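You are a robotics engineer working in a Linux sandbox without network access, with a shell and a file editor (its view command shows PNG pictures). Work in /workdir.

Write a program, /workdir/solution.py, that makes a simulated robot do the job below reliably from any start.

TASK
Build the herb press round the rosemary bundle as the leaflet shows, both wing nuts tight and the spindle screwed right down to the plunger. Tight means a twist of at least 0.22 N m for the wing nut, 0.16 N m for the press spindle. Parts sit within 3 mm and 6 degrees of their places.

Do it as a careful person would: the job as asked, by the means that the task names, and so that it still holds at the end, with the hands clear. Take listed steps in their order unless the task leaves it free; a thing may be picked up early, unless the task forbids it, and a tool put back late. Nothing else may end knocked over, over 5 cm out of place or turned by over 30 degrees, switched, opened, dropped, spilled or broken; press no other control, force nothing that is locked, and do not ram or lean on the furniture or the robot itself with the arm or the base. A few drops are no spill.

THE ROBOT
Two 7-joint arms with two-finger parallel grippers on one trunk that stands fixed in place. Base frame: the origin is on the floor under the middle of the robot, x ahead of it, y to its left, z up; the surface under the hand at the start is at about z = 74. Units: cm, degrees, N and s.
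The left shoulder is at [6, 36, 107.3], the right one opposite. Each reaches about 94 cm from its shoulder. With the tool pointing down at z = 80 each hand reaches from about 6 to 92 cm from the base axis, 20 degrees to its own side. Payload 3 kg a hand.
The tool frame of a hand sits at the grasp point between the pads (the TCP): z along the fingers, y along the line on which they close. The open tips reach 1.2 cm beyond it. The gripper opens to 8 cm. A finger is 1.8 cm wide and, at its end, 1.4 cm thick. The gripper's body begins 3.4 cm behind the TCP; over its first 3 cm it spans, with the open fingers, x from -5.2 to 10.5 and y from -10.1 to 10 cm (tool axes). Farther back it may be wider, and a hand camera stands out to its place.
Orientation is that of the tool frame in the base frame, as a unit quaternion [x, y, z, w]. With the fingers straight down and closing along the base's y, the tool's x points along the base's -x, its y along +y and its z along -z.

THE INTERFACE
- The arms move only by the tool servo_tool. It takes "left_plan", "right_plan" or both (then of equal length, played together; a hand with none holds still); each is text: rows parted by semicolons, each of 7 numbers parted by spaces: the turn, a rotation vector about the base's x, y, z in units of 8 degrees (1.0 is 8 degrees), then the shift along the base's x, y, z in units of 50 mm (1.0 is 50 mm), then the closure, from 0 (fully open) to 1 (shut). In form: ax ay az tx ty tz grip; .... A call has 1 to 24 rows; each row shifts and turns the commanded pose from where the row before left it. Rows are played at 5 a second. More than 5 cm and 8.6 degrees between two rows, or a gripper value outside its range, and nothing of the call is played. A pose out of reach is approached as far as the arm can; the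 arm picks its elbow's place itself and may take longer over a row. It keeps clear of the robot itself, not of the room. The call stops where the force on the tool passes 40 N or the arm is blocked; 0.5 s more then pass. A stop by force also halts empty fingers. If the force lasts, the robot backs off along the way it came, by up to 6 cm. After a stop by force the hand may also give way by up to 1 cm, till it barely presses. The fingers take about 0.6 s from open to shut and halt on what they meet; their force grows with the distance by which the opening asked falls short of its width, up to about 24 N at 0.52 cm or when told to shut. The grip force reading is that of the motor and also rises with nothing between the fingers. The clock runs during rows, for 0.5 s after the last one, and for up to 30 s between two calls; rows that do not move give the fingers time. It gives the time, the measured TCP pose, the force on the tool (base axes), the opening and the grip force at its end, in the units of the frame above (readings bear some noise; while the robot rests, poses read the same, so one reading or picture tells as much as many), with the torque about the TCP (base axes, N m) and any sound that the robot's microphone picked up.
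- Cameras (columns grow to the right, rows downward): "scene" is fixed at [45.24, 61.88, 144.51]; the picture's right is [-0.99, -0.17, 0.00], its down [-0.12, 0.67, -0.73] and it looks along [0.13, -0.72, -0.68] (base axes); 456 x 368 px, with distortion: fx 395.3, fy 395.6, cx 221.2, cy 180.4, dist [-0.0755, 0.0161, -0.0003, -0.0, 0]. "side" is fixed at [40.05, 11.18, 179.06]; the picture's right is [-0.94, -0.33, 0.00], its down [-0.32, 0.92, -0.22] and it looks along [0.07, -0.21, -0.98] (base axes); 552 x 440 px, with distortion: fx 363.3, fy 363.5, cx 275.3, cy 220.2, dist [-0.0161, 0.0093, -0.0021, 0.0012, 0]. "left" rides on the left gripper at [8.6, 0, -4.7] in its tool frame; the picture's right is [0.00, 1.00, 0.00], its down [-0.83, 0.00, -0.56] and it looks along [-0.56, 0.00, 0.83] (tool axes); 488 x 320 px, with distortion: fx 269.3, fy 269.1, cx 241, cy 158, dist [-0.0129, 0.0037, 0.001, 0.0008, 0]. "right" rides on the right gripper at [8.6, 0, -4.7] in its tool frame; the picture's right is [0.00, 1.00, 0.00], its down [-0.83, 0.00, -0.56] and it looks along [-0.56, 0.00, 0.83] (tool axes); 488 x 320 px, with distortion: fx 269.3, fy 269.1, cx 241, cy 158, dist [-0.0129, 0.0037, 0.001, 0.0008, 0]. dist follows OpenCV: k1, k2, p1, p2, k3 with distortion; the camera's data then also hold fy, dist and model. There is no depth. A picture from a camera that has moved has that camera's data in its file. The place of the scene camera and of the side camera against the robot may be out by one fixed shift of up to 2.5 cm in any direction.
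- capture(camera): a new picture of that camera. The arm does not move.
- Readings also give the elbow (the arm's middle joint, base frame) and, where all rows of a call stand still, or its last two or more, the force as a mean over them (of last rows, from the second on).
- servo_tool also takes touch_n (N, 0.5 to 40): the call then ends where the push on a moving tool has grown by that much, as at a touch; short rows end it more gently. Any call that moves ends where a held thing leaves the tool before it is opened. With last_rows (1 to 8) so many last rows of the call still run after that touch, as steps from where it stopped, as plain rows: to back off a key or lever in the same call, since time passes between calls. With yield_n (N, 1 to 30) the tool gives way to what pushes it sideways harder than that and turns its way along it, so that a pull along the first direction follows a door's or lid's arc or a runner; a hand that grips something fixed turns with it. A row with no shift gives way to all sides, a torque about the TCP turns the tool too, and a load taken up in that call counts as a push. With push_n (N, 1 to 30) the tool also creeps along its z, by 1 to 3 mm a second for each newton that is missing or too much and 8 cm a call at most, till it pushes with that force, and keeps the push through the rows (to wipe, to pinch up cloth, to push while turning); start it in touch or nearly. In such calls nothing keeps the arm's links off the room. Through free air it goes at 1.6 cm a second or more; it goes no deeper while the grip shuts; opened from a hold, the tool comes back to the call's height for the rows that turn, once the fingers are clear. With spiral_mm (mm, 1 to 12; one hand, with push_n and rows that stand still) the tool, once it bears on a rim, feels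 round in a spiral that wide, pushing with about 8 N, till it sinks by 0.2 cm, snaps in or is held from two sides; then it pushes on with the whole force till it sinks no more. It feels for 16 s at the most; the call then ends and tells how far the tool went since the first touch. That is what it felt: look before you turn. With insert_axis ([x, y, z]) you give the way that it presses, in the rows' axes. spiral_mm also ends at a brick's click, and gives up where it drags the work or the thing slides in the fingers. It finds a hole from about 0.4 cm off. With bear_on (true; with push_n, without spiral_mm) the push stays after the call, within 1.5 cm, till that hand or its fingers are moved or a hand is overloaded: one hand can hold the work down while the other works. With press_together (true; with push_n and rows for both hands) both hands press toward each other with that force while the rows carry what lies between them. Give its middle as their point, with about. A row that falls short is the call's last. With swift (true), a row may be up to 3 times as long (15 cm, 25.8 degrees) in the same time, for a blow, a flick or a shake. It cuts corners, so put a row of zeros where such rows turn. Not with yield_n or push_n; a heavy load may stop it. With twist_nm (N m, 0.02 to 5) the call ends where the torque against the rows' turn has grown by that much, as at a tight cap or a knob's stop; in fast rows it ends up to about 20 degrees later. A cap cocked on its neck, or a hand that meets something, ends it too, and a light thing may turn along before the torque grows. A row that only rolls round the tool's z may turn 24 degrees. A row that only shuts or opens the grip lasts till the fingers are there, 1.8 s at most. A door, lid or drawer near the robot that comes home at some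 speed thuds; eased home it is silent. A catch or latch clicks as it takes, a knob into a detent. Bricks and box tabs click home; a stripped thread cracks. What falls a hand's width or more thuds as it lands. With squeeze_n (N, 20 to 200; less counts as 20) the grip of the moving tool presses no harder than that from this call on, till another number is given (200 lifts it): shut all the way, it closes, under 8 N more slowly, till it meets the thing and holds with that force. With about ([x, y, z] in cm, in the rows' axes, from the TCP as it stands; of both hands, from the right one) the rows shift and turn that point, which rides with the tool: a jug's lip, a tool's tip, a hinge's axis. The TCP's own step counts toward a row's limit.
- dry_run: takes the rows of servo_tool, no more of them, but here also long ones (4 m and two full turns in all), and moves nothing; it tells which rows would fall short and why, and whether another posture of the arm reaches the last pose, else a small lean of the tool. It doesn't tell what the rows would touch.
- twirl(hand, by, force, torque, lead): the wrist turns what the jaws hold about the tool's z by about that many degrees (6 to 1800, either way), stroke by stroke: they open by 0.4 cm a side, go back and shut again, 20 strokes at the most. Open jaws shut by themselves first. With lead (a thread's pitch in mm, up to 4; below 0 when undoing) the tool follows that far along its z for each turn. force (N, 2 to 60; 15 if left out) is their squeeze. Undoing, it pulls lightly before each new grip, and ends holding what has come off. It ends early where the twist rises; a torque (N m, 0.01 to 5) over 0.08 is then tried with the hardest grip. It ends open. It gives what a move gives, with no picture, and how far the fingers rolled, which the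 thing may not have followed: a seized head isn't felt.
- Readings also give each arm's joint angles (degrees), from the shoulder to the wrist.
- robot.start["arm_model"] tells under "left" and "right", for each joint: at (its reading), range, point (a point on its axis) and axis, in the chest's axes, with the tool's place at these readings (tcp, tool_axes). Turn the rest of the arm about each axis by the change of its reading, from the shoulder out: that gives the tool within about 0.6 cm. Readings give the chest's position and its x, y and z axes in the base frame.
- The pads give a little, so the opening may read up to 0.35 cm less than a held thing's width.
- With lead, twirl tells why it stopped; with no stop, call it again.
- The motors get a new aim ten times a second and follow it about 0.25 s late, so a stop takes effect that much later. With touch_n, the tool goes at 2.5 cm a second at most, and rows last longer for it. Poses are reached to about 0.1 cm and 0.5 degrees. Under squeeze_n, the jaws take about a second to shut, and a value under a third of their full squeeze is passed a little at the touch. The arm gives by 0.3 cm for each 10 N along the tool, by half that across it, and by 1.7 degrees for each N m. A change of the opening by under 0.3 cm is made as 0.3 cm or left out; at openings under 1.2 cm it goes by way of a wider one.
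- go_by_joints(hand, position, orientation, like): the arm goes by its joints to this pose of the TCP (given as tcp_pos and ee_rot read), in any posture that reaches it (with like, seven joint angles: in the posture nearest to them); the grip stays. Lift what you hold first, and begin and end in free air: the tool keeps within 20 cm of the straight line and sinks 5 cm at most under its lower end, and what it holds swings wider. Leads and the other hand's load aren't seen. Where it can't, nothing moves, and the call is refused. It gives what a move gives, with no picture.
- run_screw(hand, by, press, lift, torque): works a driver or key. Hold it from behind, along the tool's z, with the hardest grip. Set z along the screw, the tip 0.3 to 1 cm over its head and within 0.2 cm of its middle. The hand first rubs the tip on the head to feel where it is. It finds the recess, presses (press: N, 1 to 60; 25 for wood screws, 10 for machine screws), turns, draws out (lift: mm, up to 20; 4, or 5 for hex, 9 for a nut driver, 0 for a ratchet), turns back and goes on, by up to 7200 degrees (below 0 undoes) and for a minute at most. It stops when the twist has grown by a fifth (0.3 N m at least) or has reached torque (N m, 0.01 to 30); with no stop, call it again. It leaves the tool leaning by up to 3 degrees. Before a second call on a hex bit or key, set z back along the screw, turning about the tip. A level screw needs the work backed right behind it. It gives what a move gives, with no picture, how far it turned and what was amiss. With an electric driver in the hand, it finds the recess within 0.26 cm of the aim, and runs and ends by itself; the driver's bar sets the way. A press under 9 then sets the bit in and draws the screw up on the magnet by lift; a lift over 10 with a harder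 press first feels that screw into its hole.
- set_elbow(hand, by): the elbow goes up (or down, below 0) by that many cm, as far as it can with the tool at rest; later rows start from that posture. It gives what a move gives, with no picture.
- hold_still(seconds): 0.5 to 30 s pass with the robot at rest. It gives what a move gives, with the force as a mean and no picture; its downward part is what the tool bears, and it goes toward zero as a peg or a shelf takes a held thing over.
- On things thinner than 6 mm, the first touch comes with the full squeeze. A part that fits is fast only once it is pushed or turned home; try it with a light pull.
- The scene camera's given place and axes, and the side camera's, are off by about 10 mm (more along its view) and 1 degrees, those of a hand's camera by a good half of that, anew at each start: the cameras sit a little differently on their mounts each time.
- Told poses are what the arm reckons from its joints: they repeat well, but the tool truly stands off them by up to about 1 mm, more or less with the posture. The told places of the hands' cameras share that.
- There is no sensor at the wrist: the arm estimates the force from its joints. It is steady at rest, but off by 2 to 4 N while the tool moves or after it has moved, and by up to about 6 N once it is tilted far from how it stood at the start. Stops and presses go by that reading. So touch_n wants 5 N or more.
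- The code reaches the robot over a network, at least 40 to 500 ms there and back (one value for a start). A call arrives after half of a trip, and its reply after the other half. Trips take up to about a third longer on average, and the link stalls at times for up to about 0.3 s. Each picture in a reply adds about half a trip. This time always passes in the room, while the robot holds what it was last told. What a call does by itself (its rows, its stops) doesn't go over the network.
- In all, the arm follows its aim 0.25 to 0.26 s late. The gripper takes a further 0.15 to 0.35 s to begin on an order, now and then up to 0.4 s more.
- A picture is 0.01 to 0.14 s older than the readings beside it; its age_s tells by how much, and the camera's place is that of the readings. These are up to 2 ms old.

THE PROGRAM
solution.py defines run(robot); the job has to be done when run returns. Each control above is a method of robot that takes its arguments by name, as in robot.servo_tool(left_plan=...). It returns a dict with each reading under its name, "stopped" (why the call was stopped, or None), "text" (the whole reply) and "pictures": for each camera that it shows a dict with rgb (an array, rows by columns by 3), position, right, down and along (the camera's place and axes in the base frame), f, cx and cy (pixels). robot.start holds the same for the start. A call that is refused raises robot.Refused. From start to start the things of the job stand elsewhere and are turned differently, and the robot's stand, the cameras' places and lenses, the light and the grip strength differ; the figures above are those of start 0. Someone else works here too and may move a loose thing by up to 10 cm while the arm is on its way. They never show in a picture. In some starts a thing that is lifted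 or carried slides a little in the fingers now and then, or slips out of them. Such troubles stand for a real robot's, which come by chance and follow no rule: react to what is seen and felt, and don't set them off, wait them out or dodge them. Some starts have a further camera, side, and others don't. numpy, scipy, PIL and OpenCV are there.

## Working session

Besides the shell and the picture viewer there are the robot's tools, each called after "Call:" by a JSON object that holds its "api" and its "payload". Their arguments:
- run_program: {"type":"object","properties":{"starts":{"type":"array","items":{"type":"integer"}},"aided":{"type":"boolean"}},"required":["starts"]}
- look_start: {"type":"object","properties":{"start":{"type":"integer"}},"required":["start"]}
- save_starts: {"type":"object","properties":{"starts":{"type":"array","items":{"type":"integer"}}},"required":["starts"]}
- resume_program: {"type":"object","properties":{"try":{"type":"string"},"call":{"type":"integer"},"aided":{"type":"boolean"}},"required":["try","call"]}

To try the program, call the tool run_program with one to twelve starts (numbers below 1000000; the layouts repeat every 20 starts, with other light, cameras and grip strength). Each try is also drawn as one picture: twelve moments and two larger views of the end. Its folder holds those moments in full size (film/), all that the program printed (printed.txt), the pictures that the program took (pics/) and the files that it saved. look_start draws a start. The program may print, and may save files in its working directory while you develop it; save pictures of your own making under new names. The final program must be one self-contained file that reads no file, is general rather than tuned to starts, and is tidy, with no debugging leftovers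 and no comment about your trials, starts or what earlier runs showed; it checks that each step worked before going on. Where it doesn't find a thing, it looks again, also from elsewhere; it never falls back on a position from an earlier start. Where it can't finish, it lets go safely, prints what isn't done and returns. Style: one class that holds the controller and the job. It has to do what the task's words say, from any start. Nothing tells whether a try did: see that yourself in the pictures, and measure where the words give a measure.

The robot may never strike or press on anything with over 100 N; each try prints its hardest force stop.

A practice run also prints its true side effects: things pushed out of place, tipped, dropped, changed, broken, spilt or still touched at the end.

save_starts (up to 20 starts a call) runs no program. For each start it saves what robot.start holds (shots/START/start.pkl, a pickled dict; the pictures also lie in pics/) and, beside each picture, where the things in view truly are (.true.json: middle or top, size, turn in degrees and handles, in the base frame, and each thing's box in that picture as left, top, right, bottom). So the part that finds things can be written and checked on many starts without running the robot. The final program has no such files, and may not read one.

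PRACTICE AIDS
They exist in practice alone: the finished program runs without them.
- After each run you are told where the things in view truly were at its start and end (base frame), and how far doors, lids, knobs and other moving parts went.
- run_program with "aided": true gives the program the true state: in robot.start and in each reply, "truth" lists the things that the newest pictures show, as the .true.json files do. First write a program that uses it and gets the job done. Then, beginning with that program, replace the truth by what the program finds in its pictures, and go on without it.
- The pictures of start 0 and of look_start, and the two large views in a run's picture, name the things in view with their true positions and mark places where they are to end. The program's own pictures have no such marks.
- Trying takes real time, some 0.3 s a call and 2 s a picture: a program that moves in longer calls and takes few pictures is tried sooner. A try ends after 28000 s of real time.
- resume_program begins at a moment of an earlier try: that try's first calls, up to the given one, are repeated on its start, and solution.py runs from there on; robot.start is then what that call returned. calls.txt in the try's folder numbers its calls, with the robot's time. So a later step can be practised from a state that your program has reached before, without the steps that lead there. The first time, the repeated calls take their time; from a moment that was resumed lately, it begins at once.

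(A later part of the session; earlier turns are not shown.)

Call:
{"api": "run_program", "payload": {"starts": [420,421,422,423,424,425,426,427,428,429,430,431], "aided": true}}

```text
start 420: the program ran to its end; ended at 1089 s after 592 calls; force stops 1, the hardest at 40 N; side effects: none; picture: runs/041_start420/film.png
truly, at the start (base frame, cm): press base middle [67.1, -14.5, 81.5], turned 77.0 degrees; drip pan middle [47.1, 20.8, 76.4], turned -82.0 degrees; drain disc middle [72.7, 10.5, 75.8], turned 24.0 degrees; sieve tube middle [60.8, 27.9, 77.8], turned 63.0 degrees; rosemary bundle middle [69.9, 19.7, 77.3], turned 152.0 degrees; red plunger middle [63.9, 8.5, 76.5], turned -78.0 degrees; wooden crossbar middle [49.8, -44.9, 75.7], turned -86.0 degrees; black sleeve middle [67.2, -35.6, 80.3], turned -86.0 degrees; black sleeve middle [67.7, -42.6, 80.3], turned -86.0 degrees; wing nut middle [61.2, -33.8, 75.6], turned -163.0 degrees; wing nut middle [61.7, -42.4, 75.6], turned 18.0 degrees; press spindle middle [77.1, -46.2, 76.0], turned 22.0 degrees; parts board middle [59.1, 16.7, 74.4], turned -78.0 degrees; parts board middle [60.8, -45.1, 76.1], turned -86.0 degrees
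truly, at the end (base frame, cm): press base middle [65.8, -12.6, 81.5], turned 74.0 degrees; drip pan middle [65.8, -12.5, 77.2], turned -104.0 degrees; drain disc middle [65.8, -12.6, 77.0], turned -30.0 degrees; sieve tube middle [65.9, -12.6, 80.2], turned 59.0 degrees; rosemary bundle middle [65.7, -12.5, 79.7], turned 143.0 degrees; red plunger middle [65.9, -12.5, 83.9], turned -106.0 degrees; wooden crossbar middle [65.9, -12.5, 87.5], turned -106.0 degrees; black sleeve middle [63.7, -20.1, 81.1], turned -85.0 degrees; black sleeve middle [68.0, -5.1, 81.1], turned -89.0 degrees; wing nut middle [68.0, -5.1, 89.1], turned -84.0 degrees; wing nut middle [63.7, -20.1, 89.1], turned -67.0 degrees; press spindle middle [65.9, -12.5, 89.8], turned -14.0 degrees; parts board middle [61.3, -45.3, 76.1], turned -85.0 degrees; folded teal t-shirt middle [65.3, 59.6, 76.9], turned -89.0 degrees; folded grey t-shirt middle [67.0, 60.1, 74.9], turned -91.0 degrees
The press is built, with both wing nuts and the spindle tight.
t 1088.7 real 4461 MB 324

start 421: the program ran to its end; ended at 951 s after 512 calls; force stops 0; side effects: none; picture: runs/041_start421/film.png
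truly, at the start (base frame, cm): press base middle [58.7, -4.3, 81.5], turned 26.0 degrees; drip pan middle [47.9, 17.8, 76.3], turned -180.0 degrees; drain disc middle [48.4, 32.4, 75.8], turned 139.0 degrees; sieve tube middle [69.6, 33.8, 77.8], turned 16.0 degrees; rosemary bundle middle [70.9, 23.8, 77.3], turned -93.0 degrees; red plunger middle [59.9, 18.6, 76.5], turned 42.0 degrees; wooden crossbar middle [51.7, -36.8, 75.7], turned -96.0 degrees; black sleeve middle [67.5, -26.9, 80.3], turned -91.0 degrees; black sleeve middle [67.3, -33.9, 80.3], turned -91.0 degrees; wing nut middle [58.9, -24.6, 75.6], turned -85.0 degrees; wing nut middle [60.7, -37.1, 75.6], turned -37.0 degrees; press spindle middle [71.1, -41.0, 76.4], turned 0.0 degrees; parts board middle [58.8, 31.5, 74.4], turned -94.0 degrees; parts board middle [60.3, -35.8, 76.1], turned -91.0 degrees; leaflet middle [91.4, 0.3, 87.3], turned -93.0 degrees
truly, at the end (base frame, cm): press base middle [58.7, -4.3, 81.5], turned 26.0 degrees; drip pan middle [58.7, -4.3, 77.2], turned 88.0 degrees; drain disc middle [58.7, -4.3, 77.0], turned 69.0 degrees; sieve tube middle [58.6, -4.3, 80.2], turned 49.0 degrees; rosemary bundle middle [58.5, -4.3, 79.7], turned -57.0 degrees; red plunger middle [58.6, -4.2, 83.9], turned 68.0 degrees; wooden crossbar middle [58.7, -4.3, 87.5], turned -154.0 degrees; black sleeve middle [51.7, -7.8, 81.1], turned -86.0 degrees; black sleeve middle [65.7, -0.9, 81.1], turned -94.0 degrees; wing nut middle [51.7, -7.8, 89.1], turned -86.0 degrees; wing nut middle [65.7, -0.9, 89.1], turned -81.0 degrees; press spindle middle [58.7, -4.3, 89.8], turned 54.0 degrees; parts board middle [60.3, -36.2, 76.1], turned -91.0 degrees; parts board middle [58.8,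 31.5, 74.4], turned -94.0 degrees; folded teal t-shirt middle [65.4, 69.6, 76.9], turned -89.0 degrees; folded grey t-shirt middle [67.1, 70.1, 74.9], turned -91.0 degrees
The press is built, with both wing nuts and the spindle tight.
t 951.4 real 4502 MB 292

start 422: the program ran to its end; ended at 969 s after 491 calls; force stops 0; side effects: none; picture: runs/041_start422/film.png
truly, at the start (base frame, cm): press base middle [59.2, 6.9, 81.5], turned -162.0 degrees; drip pan middle [41.6, 32.2, 76.4], turned 89.0 degrees; drain disc middle [61.1, 45.4, 75.8], turned 11.0 degrees; sieve tube middle [52.5, 36.2, 77.8], turned -72.0 degrees; rosemary bundle middle [61.4, 36.2, 77.3], turned -134.0 degrees; red plunger middle [61.3, 27.1, 76.5], turned 116.0 degrees; wooden crossbar middle [44.9, -23.6, 75.7], turned 104.0 degrees; black sleeve middle [63.3, -22.1, 80.3], turned -99.0 degrees; black sleeve middle [62.2, -29.0, 80.3], turned -99.0 degrees; wing nut middle [54.5, -18.1, 75.6], turned -127.0 degrees; wing nut middle [56.0, -29.4, 75.6], turned -130.0 degrees; press spindle middle [72.4, -31.3, 75.9], turned 174.0 degrees; parts board middle [51.7, 36.3, 74.4], turned -90.0 degrees; parts board middle [55.0, -29.9, 76.1], turned -99.0 degrees; leaflet middle [87.5, 0.2, 87.3], turned -93.0 degrees
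truly, at the end (base frame, cm): press base middle [59.2, 6.9, 81.5], turned -162.0 degrees; drip pan middle [59.1, 6.9, 77.2], turned 95.0 degrees; drain disc middle [59.2, 7.0, 77.0], turned -42.0 degrees; sieve tube middle [59.2, 7.0, 80.2], turned -50.0 degrees; rosemary bundle middle [59.2, 6.9, 79.7], turned -107.0 degrees; red plunger middle [59.3, 7.0, 83.9], turned 125.0 degrees; wooden crossbar middle [59.1, 6.9, 87.5], turned 18.0 degrees; black sleeve middle [66.5, 9.4, 81.1], turned -94.0 degrees; black sleeve middle [51.8, 4.5, 81.1], turned -103.0 degrees; wing nut middle [66.6, 9.4, 89.1], turned 106.0 degrees; wing nut middle [51.8, 4.4, 89.1], turned 113.0 degrees; press spindle middle [59.1, 6.9, 89.8], turned 135.0 degrees; parts board middle [51.7, 36.3, 74.4], turned -90.0 degrees; parts board middle [55.0, -30.0, 76.1], turned -99.0 degrees; folded teal t-shirt middle [60.3, 74.6, 76.9], turned -89.0 degrees; folded grey t-shirt middle [62.0, 75.1, 74.9], turned -91.0 degrees
The press is built, with both wing nuts and the spindle tight.
t 968.7 real 4424 MB 293

start 423: the program ran to its end; ended at 1161 s after 610 calls; force stops 0; side effects: none; picture: runs/041_start423/film.png
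truly, at the start (base frame, cm): press base middle [76.7, 2.9, 81.5], turned -10.0 degrees; drip pan middle [59.7, 23.2, 76.4], turned 114.0 degrees; drain disc middle [86.0, 33.1, 75.8], turned 88.0 degrees; sieve tube middle [75.1, 42.2, 77.8], turned 31.0 degrees; rosemary bundle middle [76.0, 29.1, 77.3], turned -55.0 degrees; red plunger middle [75.8, 19.2, 76.5], turned 97.0 degrees; wooden crossbar middle [69.4, -38.9, 75.7], turned -58.0 degrees; black sleeve middle [81.0, -17.8, 80.3], turned -92.0 degrees; black sleeve middle [80.7, -24.8, 80.3], turned -92.0 degrees; wing nut middle [70.1, -13.3, 75.6], turned -171.0 degrees; wing nut middle [72.8, -22.9, 75.6], turned -155.0 degrees; press spindle middle [85.0, -28.8, 76.4], turned 89.0 degrees; parts board middle [74.7, 31.9, 74.4], turned -96.0 degrees; parts board middle [73.6, -26.5, 76.1], turned -92.0 degrees
truly, at the end (base frame, cm): press base middle [67.6, 0.2, 81.5], turned -21.0 degrees; drip pan middle [67.6, 0.2, 77.2], turned 119.0 degrees; drain disc middle [67.6, 0.2, 77.0], turned 44.0 degrees; sieve tube middle [67.6, 0.3, 80.2], turned 24.0 degrees; rosemary bundle middle [67.6, 0.1, 79.7], turned -67.0 degrees; red plunger middle [67.6, 0.4, 83.9], turned 98.0 degrees; wooden crossbar middle [67.5, 0.2, 87.5], turned -21.0 degrees; black sleeve middle [60.3, 3.0, 81.1], turned -101.0 degrees; black sleeve middle [74.9, -2.6, 81.1], turned -89.0 degrees; wing nut middle [60.3, 3.0, 89.1], turned 106.0 degrees; wing nut middle [74.9, -2.6, 89.1], turned -89.0 degrees; press spindle middle [67.5, 0.2, 89.8], turned -19.0 degrees; parts board middle [74.7, 31.9, 74.4], turned -96.0 degrees
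The press is built, with both wing nuts and the spindle tight.
t 1160.9 real 4627 MB 296

start 424: the program ran to its end; ended at 1281 s after 616 calls; force stops 0; side effects: none; picture: runs/041_start424/film.png
truly, at the start (base frame, cm): press base middle [62.2, -6.2, 81.5], turned 150.0 degrees; drip pan middle [51.2, 19.8, 76.4], turned -177.0 degrees; drain disc middle [57.3, 36.3, 75.8], turned 94.0 degrees; sieve tube middle [75.1, 29.3, 77.8], turned 31.0 degrees; rosemary bundle middle [77.6, 18.3, 77.3], turned 33.0 degrees; red plunger middle [66.4, 12.1, 76.5], turned 166.0 degrees; wooden crossbar middle [50.0, -40.0, 75.6], turned 75.0 degrees; black sleeve middle [73.8, -32.7, 80.3], turned -94.0 degrees; black sleeve middle [73.3, -39.6, 80.3], turned -94.0 degrees; wing nut middle [62.5, -29.5, 75.6], turned 64.0 degrees; wing nut middle [66.9, -43.2, 75.6], turned -151.0 degrees; press spindle middle [72.9, -52.8, 76.2], turned -155.0 degrees; parts board middle [63.2, 24.9, 74.4], turned -89.0 degrees; parts board middle [66.2, -41.2, 76.1], turned -94.0 degrees
truly, at the end (base frame, cm): press base middle [62.2, -6.2, 81.5], turned 150.0 degrees; drip pan middle [62.3, -6.1, 77.2], turned -171.0 degrees; drain disc middle [62.3, -6.1, 77.0], turned 70.0 degrees; sieve tube middle [62.2, -6.1, 80.2], turned 16.0 degrees; rosemary bundle middle [62.2, -6.1, 79.7], turned 32.0 degrees; red plunger middle [62.3, -6.1, 83.9], turned 175.0 degrees; wooden crossbar middle [62.2, -6.2, 87.5], turned 150.0 degrees; black sleeve middle [55.4, -2.3, 81.1], turned -100.0 degrees; black sleeve middle [69.0, -10.0, 81.1], turned -99.0 degrees; wing nut middle [55.4, -2.3, 89.1], turned -63.0 degrees; wing nut middle [69.0, -10.1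, 89.1], turned 100.0 degrees; press spindle middle [62.2, -6.2, 89.8], turned -90.0 degrees; parts board middle [66.1, -41.5, 76.1], turned -95.0 degrees; folded teal t-shirt middle [70.3, 64.6, 76.9], turned -89.0 degrees; parts board middle [63.2, 24.9, 74.4], turned -89.0 degrees; folded grey t-shirt middle [72.0, 65.1, 74.9], turned -91.0 degrees
The press is built, with both wing nuts and the spindle tight.
t 1281.1 real 5081 MB 320

start 425: the program ran to its end; ended at 1030 s after 558 calls; force stops 0; side effects: none; picture: runs/041_start425/film.png
truly, at the start (base frame, cm): press base middle [58.5, -14.3, 81.5], turned 140.0 degrees; drip pan middle [47.6, 12.4, 76.4], turned 35.0 degrees; drain disc middle [54.7, 24.3, 75.8], turned -149.0 degrees; sieve tube middle [64.5, 20.7, 77.8], turned -66.0 degrees; rosemary bundle middle [61.5, 13.8, 77.3], turned -102.0 degrees; red plunger middle [62.0, 4.2, 76.5], turned 59.0 degrees; wooden crossbar middle [47.7, -45.8, 75.7], turned 88.0 degrees; black sleeve middle [67.1, -32.7, 80.3], turned -87.0 degrees; black sleeve middle [67.5, -39.7, 80.3], turned -87.0 degrees; wing nut middle [54.7, -39.6, 75.6], turned -101.0 degrees; wing nut middle [58.1, -41.8, 75.9], turned -87.0 degrees; press spindle middle [65.9, -56.1, 76.0], turned -27.0 degrees; parts board middle [60.7, -42.1, 76.1], turned -87.0 degrees; parts board middle [58.8, 15.4, 74.4], turned -102.0 degrees
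truly, at the end (base frame, cm): press base middle [58.5, -14.3, 81.5], turned 139.0 degrees; drip pan middle [58.5, -14.3, 77.2], turned 34.0 degrees; drain disc middle [58.5, -14.3, 77.0], turned -106.0 degrees; sieve tube middle [58.6, -14.4, 80.2], turned -84.0 degrees; rosemary bundle middle [58.4, -14.3, 79.7], turned -116.0 degrees; red plunger middle [58.5, -14.4, 83.9], turned 66.0 degrees; wooden crossbar middle [58.5, -14.3, 87.5], turned 139.0 degrees; black sleeve middle [64.4, -19.4, 81.1], turned -85.0 degrees; black sleeve middle [52.5, -9.3, 81.1], turned -93.0 degrees; wing nut middle [52.5, -9.3, 89.1], turned -72.0 degrees; wing nut middle [64.4, -19.4, 89.1], turned -75.0 degrees; press spindle middle [58.5, -14.3, 89.8], turned -25.0 degrees; parts board middle [60.7, -42.1, 76.1], turned -87.0 degrees; folded teal t-shirt middle [65.4, 59.6, 76.9], turned -89.0 degrees; folded grey t-shirt middle [67.1, 60.1, 74.9], turned -91.0 degrees
The press is built, with both wing nuts and the spindle tight.
t 1030.4 real 4313 MB 320

start 426: the program ran to its end; ended at 1076 s after 563 calls; force stops 1, the hardest at 40 N; side effects: none; picture: runs/041_start426/film.png
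truly, at the start (base frame, cm): press base middle [71.8, -2.2, 81.5], turned 108.0 degrees; drip pan middle [57.2, 23.2, 76.4], turned 96.0 degrees; drain disc middle [53.4, 40.1, 75.7], turned -138.0 degrees; sieve tube middle [54.3, 12.6, 77.5], turned -79.0 degrees; rosemary bundle middle [79.1, 30.3, 77.3], turned 176.0 degrees; red plunger middle [79.1, 19.4, 76.5], turned -163.0 degrees; wooden crossbar middle [59.4, -37.8, 75.7], turned 115.0 degrees; black sleeve middle [75.5, -22.1, 80.3], turned -80.0 degrees; black sleeve middle [76.7, -29.0, 80.3], turned -80.0 degrees; wing nut middle [62.1, -22.3, 75.6], turned -58.0 degrees; wing nut middle [67.6, -32.1, 75.9], turned -80.0 degrees; press spindle middle [69.8, -40.8, 76.4], turned 114.0 degrees; parts board middle [70.2, -32.2, 76.1], turned -80.0 degrees; parts board middle [69.1, 26.7, 74.4], turned -89.0 degrees
truly, at the end (base frame, cm): press base middle [71.8, -2.2, 81.5], turned 108.0 degrees; drip pan middle [71.9, -2.2, 77.2], turned 114.0 degrees; drain disc middle [71.9, -2.2, 77.0], turned -144.0 degrees; sieve tube middle [72.0, -2.2, 80.2], turned -106.0 degrees; rosemary bundle middle [72.1, -2.1, 79.7], turned -154.0 degrees; red plunger middle [72.0, -2.2, 83.9], turned -115.0 degrees; wooden crossbar middle [71.9, -2.2, 87.5], turned 108.0 degrees; black sleeve middle [74.3, -9.7, 81.1], turned -86.0 degrees; black sleeve middle [69.5, 5.2, 81.1], turned -87.0 degrees; wing nut middle [69.4, 5.2, 89.1], turned 114.0 degrees; wing nut middle [74.2, -9.6, 89.1], turned -113.0 degrees; press spindle middle [71.9, -2.2, 89.8], turned 98.0 degrees; parts board middle [70.5, -32.5, 76.1], turned -79.0 degrees; parts board middle [69.1, 26.7, 74.4], turned -89.0 degrees
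The press is built, with both wing nuts and the spindle tight.
t 1076.0 real 4637 MB 326

start 427: the program ran to its end; ended at 1123 s after 579 calls; force stops 0; side effects: none; picture: runs/041_start427/film.png
truly, at the start (base frame, cm): press base middle [70.0, 1.5, 81.5], turned -156.0 degrees; drip pan middle [57.9, 27.9, 76.4], turned 33.0 degrees; drain disc middle [77.0, 35.9, 75.8], turned 119.0 degrees; sieve tube middle [83.6, 24.0, 77.8], turned 109.0 degrees; rosemary bundle middle [73.5, 24.4, 77.3], turned 87.0 degrees; red plunger middle [74.2, 18.5, 76.5], turned -91.0 degrees; wooden crossbar middle [59.4, -30.6, 75.7], turned 98.0 degrees; black sleeve middle [76.9, -16.3, 80.3], turned -84.0 degrees; black sleeve middle [77.7, -23.2, 80.3], turned -84.0 degrees; wing nut middle [65.5, -12.7, 75.6], turned -63.0 degrees; wing nut middle [68.6, -18.9, 75.6], turned 124.0 degrees; press spindle middle [76.8, -37.0, 76.4], turned 126.0 degrees; parts board middle [70.9, -25.9, 76.1], turned -84.0 degrees; parts board middle [71.3, 27.5, 74.4], turned -91.0 degrees
truly, at the end (base frame, cm): press base middle [63.5, 2.7, 81.5], turned -145.0 degrees; drip pan middle [63.6, 2.7, 77.2], turned -58.0 degrees; drain disc middle [63.6, 2.7, 77.0], turned 173.0 degrees; sieve tube middle [63.6, 2.7, 80.2], turned 63.0 degrees; rosemary bundle middle [63.5, 2.7, 79.7], turned 127.0 degrees; red plunger middle [63.6, 2.6, 83.9], turned -117.0 degrees; wooden crossbar middle [63.6, 2.6, 87.5], turned 35.0 degrees; black sleeve middle [69.9, 7.2, 81.1], turned -90.0 degrees; black sleeve middle [57.1, -1.8, 81.1], turned -80.0 degrees; wing nut middle [57.1, -1.8, 89.1], turned -69.0 degrees; wing nut middle [69.9, 7.2, 89.1],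 turned -80.0 degrees; press spindle middle [63.6, 2.6, 89.8], turned 80.0 degrees; parts board middle [71.3, 27.5, 74.4], turned -91.0 degrees
The press is built, with both wing nuts and the spindle tight.
t 1123.4 real 4872 MB 310

start 428: the program ran to its end; ended at 1003 s after 518 calls; force stops 1, the hardest at 40 N; side effects: none; picture: runs/041_start428/film.png
truly, at the start (base frame, cm): press base middle [62.9, -7.2, 81.5], turned 143.0 degrees; drip pan middle [61.3, 20.4, 76.4], turned 158.0 degrees; drain disc middle [74.8, 29.7, 75.8], turned -2.0 degrees; sieve tube middle [53.6, 35.9, 77.8], turned 94.0 degrees; rosemary bundle middle [71.6, 17.5, 77.3], turned 15.0 degrees; red plunger middle [64.8, 9.4, 76.5], turned -8.0 degrees; wooden crossbar middle [80.1, -42.0, 75.7], turned -69.0 degrees; black sleeve middle [70.8, -30.0, 80.3], turned -84.0 degrees; black sleeve middle [71.6, -36.9, 80.3], turned -84.0 degrees; wing nut middle [51.6, -31.6, 75.6], turned -86.0 degrees; wing nut middle [61.1, -46.4, 75.6], turned 7.0 degrees; press spindle middle [71.0, -49.5, 76.4], turned 127.0 degrees; parts board middle [64.9, -39.7, 76.1], turned -84.0 degrees; parts board middle [64.6, 22.2, 74.4], turned -100.0 degrees; leaflet middle [94.8, -6.7, 87.3], turned -91.0 degrees
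truly, at the end (base frame, cm): press base middle [62.9, -7.2, 81.5], turned 142.0 degrees; drip pan middle [62.9, -7.2, 77.2], turned 162.0 degrees; drain disc middle [62.9, -7.3, 77.0], turned -17.0 degrees; sieve tube middle [62.9, -7.2, 80.2], turned 51.0 degrees; rosemary bundle middle [62.9, -7.2, 79.7], turned -9.0 degrees; red plunger middle [62.9, -7.3, 83.9], turned -24.0 degrees; wooden crossbar middle [62.9, -7.2, 87.5], turned -38.0 degrees; black sleeve middle [69.1, -12.0, 81.1], turned -91.0 degrees; black sleeve middle [56.8, -2.5, 81.1], turned -76.0 degrees; wing nut middle [56.7, -2.5, 89.1], turned -79.0 degrees; wing nut middle [69.1, -12.0, 89.1], turned -92.0 degrees; press spindle middle [62.9, -7.2, 89.8], turned 38.0 degrees; parts board middle [65.0, -39.7, 76.1], turned -84.0 degrees; folded teal t-shirt middle [70.3, 64.6, 76.9], turned -89.0 degrees; folded grey t-shirt middle [72.0, 65.1, 74.9], turned -91.0 degrees; parts board middle [64.6, 22.2, 74.4], turned -100.0 degrees
The press is built, with both wing nuts and the spindle tight.
t 1003.1 real 4411 MB 303

start 429: the program ran to its end; ended at 1189 s after 565 calls; force stops 0; side effects: none; picture: runs/041_start429/film.png
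truly, at the start (base frame, cm): press base middle [54.9, -4.1, 81.5], turned -156.0 degrees; drip pan middle [61.8, 15.9, 76.4], turned -178.0 degrees; drain disc middle [71.7, 31.7, 75.8], turned -24.0 degrees; sieve tube middle [66.6, 42.7, 77.5], turned -143.0 degrees; rosemary bundle middle [64.3, 26.7, 77.3], turned -88.0 degrees; red plunger middle [71.5, 22.7, 76.5], turned -168.0 degrees; wooden crossbar middle [50.6, -28.2, 75.7], turned -97.0 degrees; black sleeve middle [68.6, -23.6, 80.3], turned -92.0 degrees; black sleeve middle [68.4, -30.6, 80.3], turned -92.0 degrees; wing nut middle [57.2, -20.4, 75.6], turned 17.0 degrees; wing nut middle [61.9, -36.8, 75.6], turned -136.0 degrees; press spindle middle [68.6, -40.0, 76.4], turned -89.0 degrees; parts board middle [61.4, -32.5, 76.1], turned -92.0 degrees; parts board middle [61.3, 27.6, 74.4], turned -88.0 degrees
truly, at the end (base frame, cm): press base middle [54.8, -4.2, 81.5], turned -156.0 degrees; drip pan middle [54.7, -4.1, 77.2], turned 129.0 degrees; drain disc middle [54.7, -4.1, 77.0], turned -40.0 degrees; sieve tube middle [54.7, -4.1, 80.2], turned -140.0 degrees; rosemary bundle middle [54.8, -4.2, 79.7], turned -47.0 degrees; red plunger middle [54.7, -4.0, 83.9], turned -152.0 degrees; wooden crossbar middle [54.8, -4.1, 87.5], turned -156.0 degrees; black sleeve middle [47.7, -7.3, 81.1], turned -97.0 degrees; black sleeve middle [61.9, -1.0, 81.1], turned -94.0 degrees; wing nut middle [47.7, -7.3, 89.1], turned -77.0 degrees; wing nut middle [61.9, -1.0, 89.1], turned -69.0 degrees; press spindle middle [54.8, -4.1, 89.8], turned -26.0 degrees; parts board middle [61.4, -32.5, 76.1], turned -92.0 degrees; parts board middle [61.3, 27.6, 74.4], turned -88.0 degrees; folded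 teal t-shirt middle [65.3, 69.6, 76.9], turned -89.0 degrees; folded grey t-shirt middle [67.0, 70.1, 74.9], turned -91.0 degrees
The press is built, with both wing nuts and the spindle tight.
t 1188.9 real 4850 MB 314

start 430: the program ran to its end; ended at 1203 s after 599 calls; force stops 0; side effects: none; picture: runs/041_start430/film.png
truly, at the start (base frame, cm): press base middle [81.1, -12.3, 81.5], turned -16.0 degrees; drip pan middle [60.4, 3.5, 76.4], turned -9.0 degrees; drain disc middle [82.7, 23.8, 75.8], turned -108.0 degrees; sieve tube middle [72.2, 26.3, 77.8], turned -169.0 degrees; rosemary bundle middle [77.7, 9.7, 77.3], turned 92.0 degrees; red plunger middle [84.1, 4.2, 76.5], turned 149.0 degrees; wooden crossbar middle [65.9, -38.3, 75.7], turned -89.0 degrees; black sleeve middle [83.8, -30.1, 80.3], turned -89.0 degrees; black sleeve middle [83.9, -37.1, 80.3], turned -89.0 degrees; wing nut middle [79.1, -31.2, 75.6], turned -142.0 degrees; wing nut middle [78.3, -35.7, 75.6], turned 174.0 degrees; press spindle middle [85.4, -42.9, 76.4], turned 143.0 degrees; parts board middle [72.8, 13.5, 74.4], turned -93.0 degrees
truly, at the end (base frame, cm): press base middle [64.6, -14.2, 81.5], turned -31.0 degrees; drip pan middle [64.6, -14.1, 77.2], turned 38.0 degrees; drain disc middle [64.6, -14.1, 77.0], turned -120.0 degrees; sieve tube middle [64.6, -14.2, 80.2], turned 158.0 degrees; rosemary bundle middle [64.6, -14.1, 79.7], turned 97.0 degrees; red plunger middle [64.6, -14.2, 83.9], turned -170.0 degrees; wooden crossbar middle [64.6, -14.1, 87.5], turned -31.0 degrees; black sleeve middle [71.3, -18.1, 81.1], turned -93.0 degrees; black sleeve middle [57.9, -10.1, 81.1], turned -92.0 degrees; wing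 nut middle [71.3, -18.1, 89.1], turned -122.0 degrees; wing nut middle [57.9, -10.2, 89.1], turned -105.0 degrees; press spindle middle [64.6, -14.1, 89.8], turned 147.0 degrees; parts board middle [77.3, -39.4, 76.1], turned -90.0 degrees
The press is built, with both wing nuts and the spindle tight.
t 1203.0 real 4730 MB 298

start 431: the program ran to its end; ended at 1044 s after 554 calls; force stops 0; side effects: none; picture: runs/041_start431/film.png
truly, at the start (base frame, cm): press base middle [63.8, 2.8, 81.5], turned -89.0 degrees; drip pan middle [45.1, 26.7, 76.4], turned -115.0 degrees; drain disc middle [60.1, 26.6, 75.8], turned -75.0 degrees; sieve tube middle [66.2, 45.3, 77.8], turned 89.0 degrees; rosemary bundle middle [69.1, 28.7, 77.3], turned -15.0 degrees; red plunger middle [72.6, 17.8, 76.2], turned 137.0 degrees; wooden crossbar middle [46.8, -37.0, 75.7], turned 130.0 degrees; black sleeve middle [65.8, -20.6, 80.3], turned -87.0 degrees; black sleeve middle [66.2, -27.6, 80.3], turned -87.0 degrees; wing nut middle [53.6, -23.5, 75.6], turned 167.0 degrees; wing nut middle [59.4, -30.7, 75.6], turned 148.0 degrees; press spindle middle [69.7, -35.3, 76.4], turned 118.0 degrees; parts board middle [59.4, -30.0, 76.1], turned -87.0 degrees; parts board middle [57.7, 32.8, 74.4], turned -92.0 degrees
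truly, at the end (base frame, cm): press base middle [63.8, 2.8, 81.5], turned -89.0 degrees; drip pan middle [63.9, 2.8, 77.2], turned -125.0 degrees; drain disc middle [63.9, 2.8, 77.0], turned -114.0 degrees; sieve tube middle [64.0, 2.9, 80.2], turned 68.0 degrees; rosemary bundle middle [64.0, 2.9, 79.7], turned -13.0 degrees; red plunger middle [63.9, 2.8, 83.9], turned 81.0 degrees; wooden crossbar middle [63.9, 2.8, 87.5], turned 90.0 degrees; black sleeve middle [63.9, -5.0, 81.1], turned -93.0 degrees; black sleeve middle [63.8, 10.6, 81.1], turned -83.0 degrees; wing nut middle [63.7, 10.6, 89.1], turned -63.0 degrees; wing nut middle [63.9, -5.0, 89.1], turned -89.0 degrees; press spindle middle [63.9, 2.8, 89.8], turned 126.0 degrees; parts board middle [57.7, 32.8, 74.4], turned -92.0 degrees; parts board middle [59.4, -30.1, 76.1], turned -87.0 degrees; folded teal t-shirt middle [65.4, 74.6, 76.9], turned -89.0 degrees; folded grey t-shirt middle [67.1, 75.1, 74.9], turned -91.0 degrees
The press is built, with both wing nuts and the spindle tight.
t 1044.3 real 4417 MB 285
```

```bash
cd /workdir && python an.py '041_*' 2>&1 | cut -c1-220 | head -150
```

```text
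041_start420 
  base: el g FORCE36 el 
  pan t100 n45: MISS(pan) c- g- F el g >base 
  bundle t237 n126: g >tube g 
  sleeve t366 n206: g MISS(spindle) >base F(spindle) 
  nut t437 n251: F g >board el g >block g >base F screw+ 
  nut t670 n377: F g >board g >block g >base F screw+ 
  spindle t903 n503: c- g- F g >crossbar g F screw+ 
  end 1088.7 real 4461 []
041_start421 
  disc t98 n48: el g >pan 
  bundle t159 n87: F g >tube 
  nut t343 n198: F g >block g >base F screw+ 
  nut t550 n311: F g >block el g >base F screw+ 
  spindle t766 n423: F g >crossbar g F screw+ 
  end 951.4 real 4502 []
041_start422 
  pan t40 n27: el g >base 
  tube t132 n67: el g >disc 
  bundle t164 n87: F g >tube 
  nut t358 n197: F el MISS(nut) el g >block el g >base el F el screw+ 
  nut t580 n308: F g >block el g >base el F el screw+ 
  spindle t811 n416: g >crossbar el g F el screw+ 
  end 968.7 real 4424 []
041_start423 
  base: g el 
  disc t133 n64: g >board g >pan 
  bundle t212 n121: g SLIP129 F g >tube 
  sleeve t304 n179: el g >base 
  crossbar t376 n221: el g >base el 
  nut t407 n242: F el el el g >block el g >base el F el screw+ 
  nut t624 n352: F el el el g >board el el g >block SLIP399 p- F el el el el g >block el g >base el F el el screw+ 
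  spindle t968 n527: F el g >crossbar g F el screw+ 
  end 1160.9 real 4627 []
041_start424 
  bundle t174 n85: g >tube el 
  nut t369 n190: F el g >block SLIP210 p- F g >block g >base SLIP262 p- F g >base F screw+ 
  nut t741 n361: F g >board g >block g >base F screw+ 
  spindle t1014 n488: g >block i- MISS(spindle) c- F g >crossbar g F screw+ 
  end 1281.1 real 5081 []
041_start425 
  tube t124 n66: g >disc el 
  bundle t153 n86: g >tube el g 
  crossbar t321 n187: g >base SLIP198 p- F el ROOM F MISS(spindle) F(spindle) ROOM c- g- g sd >board c- F F(nut) F(nut) g >base 
  nut t508 n291: g >base F screw+ 
  nut t657 n368: g >block g >base F screw+ 
  spindle t848 n466: g sd >board g >crossbar g F screw+ 
  end 1030.4 real 4313 []
041_start426 
  tube t129 n67: F g >disc 
  crossbar t313 n177: g >base i- 
  nut t353 n205: F g >base F screw+ 
  nut t523 n288: F g >block p- sd >block p- >block SLIP311 i- p- F el MISS(spindle) g m- sd >board m- MISS(nut) c- F(spindle) F g >base FORCE390 F screw+ 
  spindle t865 n452: g >board c- F g >crossbar el g F screw+ 
  end 1076.0 real 4637 []
041_start427 
  base: F(nut) el el g g 
  nut t416 n229: g >block i- i- c- F g >base F screw+ 
  nut t653 n353: F g >board el g >block el g >base F screw+ 
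  spindle t907 n480: F g sd >board g >crossbar g F screw+ 
  end 1123.4 real 4872 []
041_start428 
  pan t38 n27: el g >base el 
  nut t344 n191: F FORCE205 g MISS(nut) >block el F g >base F screw+ 
  nut t582 n312: g >block g >base F screw+ 
  spindle t795 n421: g sd >board c- F g >crossbar g F screw+ 
  end 1003.1 real 4411 []
041_start429 
  pan t42 n27: g >base el 
  bundle t181 n87: F g >tube SLIP104 p- F g >tube el 
  sleeve t385 n189: MISS(spindle) g >base F(spindle) el 
  nut t472 n235: F g >block el MISS(spindle) F(spindle) g >base F screw+ 
  nut t724 n353: F g SLIP369 F g sd >board g >base F screw+ 
  spindle t1015 n492: g >crossbar g F screw+ 
  end 1188.9 real 4850 []
041_start430 
  base: g el g el 
  bundle t236 n120: g >tube el 
  crossbar t399 n208: g >base el 
  nut t430 n228: F MISS(spindle) g >board F(spindle) g >block g >base F screw+ 
  nut t703 n361: F g >board g >block g >base F screw+ 
  spindle t962 n486: g- F g >board c- F g >crossbar g F screw+ 
  end 1203.0 real 4730 []
041_start431 
  bundle t155 n86: F g >tube 
  crossbar t306 n177: g >base el 
  nut t338 n197: F g >board el g >block g >base F screw+ 
  nut t577 n329: F g >board g >block el g >base F screw+ 
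  spindle t824 n455: g sd >board MISS(spindle) c- F g >crossbar g F screw+ 
  end 1044.3 real 4417 []
```

View /workdir/runs/041_start430/film.png

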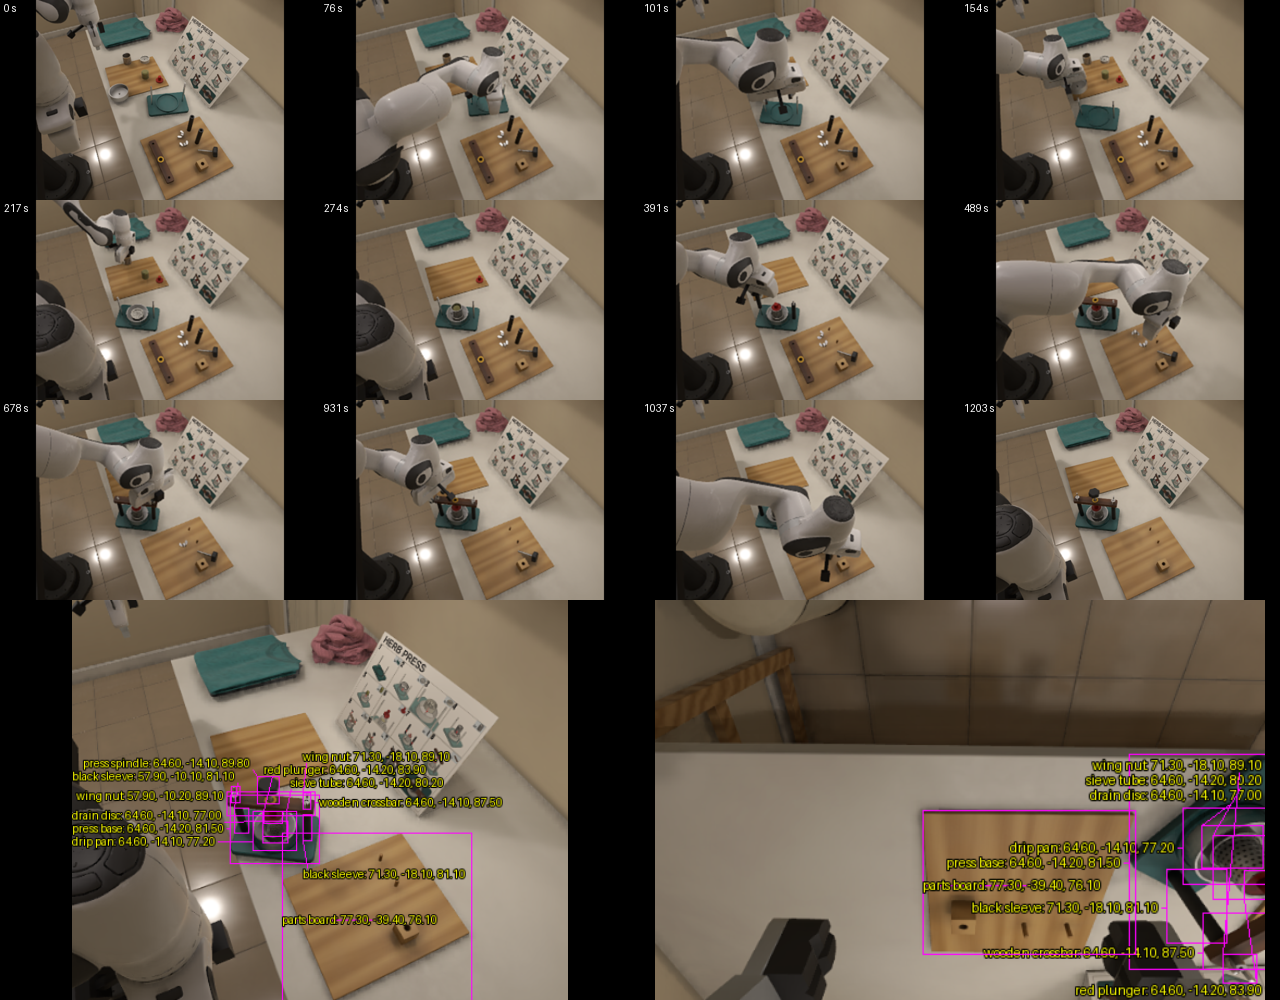

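```bash
cd /workdir && cat rd.sh; grep -n -B12 -A10 "passed its limit" runs/041_start426/out.txt | cut -c1-330; echo ------; grep -n -B8 -A8 "passed its limit" runs/041_start428/out.txt | cut -c1-330
```

```text
#!/bin/bash
# rd.sh RUN from-regex first last [width]
awk -v pat="$2" '$0~pat{c=1} c' runs/$1/out.txt | grep -vE '^ *- (stroke|follow|lower)|look_closer|look_round|twist_nm|- plan .* = None' | sed -E 's/ r=[0-9]+//; s/stopped in row [0-9]+( \((right|left) hand\))?: //; s/; the commanded pose is now the measured one//; s/ x \[[^]]*\]//; s/ q=\[[^]]*\]//; s/the force on the tool changed by as much as was asked/touch/; s/ yaw -?[0-9]+\/-?[0-9]+//g; s/ sc 1.00//g' | sed -E 's/^( *(> grasp|- plan|- confirm) \w+) \[[^]]*\] tilt [0-9.]+( sc [0-9.]+)? ERR \[[^]]*\] ttilt [0-9]+/\1/' | uniq | sed -n "$3,$4p" | cut -c1-${5:-200}
477-    . 380 r1  p=[64.88, -42.27, 80.85] F=[0.3, -1.2, 0.2] M=0.25 w=4.01 g=0.0 q=[31 116 -32 36 -32]  
478-    . 381 r10 {'touch_n': 9} p=[64.79, -42.27, 76.34] F=[0.9, -0.5, 0.0] M=0.19 w=4.01 g=0.1 q=[27 114 -35 32 -30]  
479-    . 382 r1 {'squeeze_n': 200} p=[64.79, -42.27, 76.35] F=[0.9, -0.8, 0.2] M=0.19 w=1.61 g=29.1 q=[27 114 -35 32 -30]  
480-  < grasp = True 
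481-  . 383 r6 {'touch_n': 15} p=[64.81, -42.26, 82.34] F=[1.2, -0.1, -1.5] M=-0.1 w=1.61 g=28.9 q=[32 117 -30 37 -34]  
482-  - measure_load view96 = True nut [64.82 -42.25 81.91] tilt 0.3 sc 1.00 ERR [0.02 -0.05 0.01] ttilt 0 yaw 47/47 held [0.00 0.00 1.55] ax [-0.00 -0.00 -1.00] x [-1.00 0.00 -0.00] 1.06 [1.04]
483-  > put on base [7.8 0.0 14.8] t=722.5 n=384 r=2878
484-    - measure_load view97 = True nut [69.60 5.26 92.54] tilt 0.3 sc 1.00 ERR [0.10 -0.04 0.04] ttilt 0 yaw 123/123 held [0.00 0.00 1.55] ax [-0.00 -0.00 -1.00] x [-1.00 0.00 -0.00] 1.09 []
485-    - follow_press list1 = None base [71.99 -2.22 81.45] tilt 0.0 sc 0.91 ERR [0.19 -0.02 -0.05] ttilt 0 yaw 107/107 fit 0.78 basescore 0.91
486-    . 388 r1  p=[69.71, 5.21, 93.07] F=[0.6, -0.8, -0.2] M=0.0 w=1.61 g=28.8 q=[46 65 -40 73 -73]  
487-    > insert right [69.66 5.22 90.35] on base [7.8 0.0 14.8] [0.00 0.00 0.00] t=728.1 n=388 r=2895
488-      . 389 r5 {'touch_n': 8} p=[69.75, 5.19, 91.16] F=[1.5, -1.2, -0.4] M=0.31 w=1.61 g=29.1 q=[46 66 -40 71 -73]  
489:        . 390 r9 {'touch_n': 6} p=[69.53, 5.17, 90.34] F=[-5.5, -3.3, -1.1] M=-0.1 w=1.54 g=28.9 q=[45 66 -40 70 -73] STOP stops so far: 1, the hardest at 40 N | stopped in row 7 (right hand): the force on the tool passed its limit at 40 N (the readings are from after the stop); the commanded pose is now the measured one
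490-      - lower right 89.95 = None left 0.39
491-    < insert = True 
492-  < put = True 
493-  > screw_down nut [69.66 5.22 89.89] tilt 0.0 sc 1.00 ERR [0.26 0.02 -0.01] ttilt 0 yaw 122/140 on base [7.8 0.0 14.8] t=731.7 n=390 r=2910
494-    . 391 r1  p=[69.53, 5.17, 90.33] F=[-6.2, -3.9, 1.8] M=-0.12 w=1.54 g=29.3 q=[45 66 -40 70 -73]  stops so far: 1, the hardest at 40 N
495-      . 392 r23 {'twist_nm': 0.42000000000000004} p=[69.53, 5.17, 90.26] F=[-5.0, -2.8, 1.1] M=0.11 w=1.51 g=28.8 q=[19 70 -16 62 97]  stops so far: 1, the hardest at 40 N
496-    - stroke . 360 = True [69.66 5.22 88.73]
497-    . 393 r1  p=[69.53, 5.16, 90.26] F=[1.0, -0.7, 1.1] M=0.1 w=5.23 g=0.0 q=[19 70 -16 62 97]  stops so far: 1, the hardest at 40 N
498-    . 395 r1  p=[69.56, 5.1, 90.55] F=[-1.1, -2.2, 0.2] M=0.15 w=1.49 g=28.9 q=[46 67 -41 70 -73]  stops so far: 1, the hardest at 40 N
499-      . 396 r9 {'twist_nm': 0.55} p=[69.51, 5.18, 90.52] F=[-2.7, -0.2, 1.8] M=-0.04 w=1.49 g=28.8 q=[17 70 -15 62 97]  stops so far: 1, the hardest at 40 N
------
255-    < look_closer = nut [61.07 -46.50 75.64] tilt 90.0 sc 0.97 ERR [-0.03 -0.10 0.04] ttilt 90 yaw 8/7 
256-  < find = True nut [61.07 -46.50 75.64] tilt 90.0 sc 1.00 ERR [-0.03 -0.10 0.04] ttilt 90 yaw 8/7
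257-  - plan nut [61.07 -46.50 75.64] tilt 90.0 sc 1.00 ERR [-0.03 -0.10 0.04] ttilt 90 yaw 8/7 list117 = None 
258-  - plan nut [61.07 -46.50 75.64] tilt 90.0 sc 1.00 ERR [-0.03 -0.10 0.04] ttilt 90 yaw 8/7 list117 = way(r [61.1 -46.6 76.3] lean 20 roll 77 str 51 glean 70 at [0.0 0.0 1.2] cost 7.5) 
259-  > grasp nut [61.07 -46.50 75.64] tilt 90.0 sc 1.00 ERR [-0.03 -0.10 0.04] ttilt 90 yaw 8/7 way(r [61.1 -46.6 76.3] lean 20 roll 77 str 51 glean 70 at [0.0 0.0 1.2] cost 7.5) t=360.1 n=200 r=1424
260-    - confirm nut [61.06 -46.51 75.65] tilt 90.1 sc 1.00 ERR [-0.04 -0.11 0.05] ttilt 90 yaw 7/7 view54 = True nut [61.06 -46.51 75.65] tilt 90.1 sc 1.00 ERR [-0.04 -0.11 0.05] ttilt 90 yaw 7/7 rate 1.22
261-    . 203 r1  p=[61.11, -46.57, 80.73] F=[-1.1, 2.4, 0.7] M=0.27 w=5.59 g=0.0 q=[34 119 -2 39 -114]  
262-    . 204 r11 {'touch_n': 9} p=[61.13, -46.63, 76.27] F=[1.6, 1.4, 3.0] M=0.1 w=5.56 g=0.0 q=[31 117 -4 35 -114]  
263:    . 205 r11  p=[61.12, -46.64, 76.28] F=[2.8, -1.2, 1.4] M=0.19 w=5.52 g=3.0 q=[31 117 -5 36 -114] STOP stops so far: 1, the hardest at 40 N | stopped in row 2 (right hand): the force on the tool passed its limit at 40 N (the readings are from after the stop); the commanded pose is now the measured one
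264-    . 206 r1 {'squeeze_n': 200} p=[61.13, -46.64, 76.28] F=[2.2, -1.1, 1.2] M=0.21 w=3.74 g=30.4 q=[31 117 -4 36 -114]  stops so far: 1, the hardest at 40 N
265-  < grasp = True 
266-  . 207 r5 {'touch_n': 15} p=[61.15, -46.55, 82.26] F=[0.4, 0.7, -0.3] M=0.29 w=3.74 g=30.7 q=[35 119 -1 41 -114]  stops so far: 1, the hardest at 40 N
267-  MISSED view55 nut [51.61 -31.70 75.68] tilt 89.0 sc 0.00 ERR [-0.09 -0.00 0.08] ttilt 90 yaw -86/-86
268-  - measure_load view55 = True nut [61.15 -46.45 81.76] tilt 90.2 sc 1.00 ERR [0.05 -0.05 0.16] ttilt 90 yaw 8/7 held [-0.95 0.00 0.89] ax [0.94 -0.00 -0.34] x [0.10 -0.96 0.28] 1.09 [0.0]
269-  > put on right board [8.7 2.3 4.3] t=378.0 n=208 r=1464
270-    . 210 elbow right [27.22, -43.21, 131.09] q=[-21 29 6 118 23 44 -131] t=380.2 ['right hand out of reach, approached as far as the arm can: row 1', 'stops so far: 1, the hardest at 40 N']
271-    - measure_load view56 = True nut [68.10 -48.13 82.08] tilt 0.1 sc 1.00 ERR [0.00 -0.23 0.08] ttilt 0 yaw 141/140 held [-0.95 0.00 0.89] ax [0.94 -0.00 -0.34] x [0.10 -0.96 0.28] 1.20 [0.48]
```

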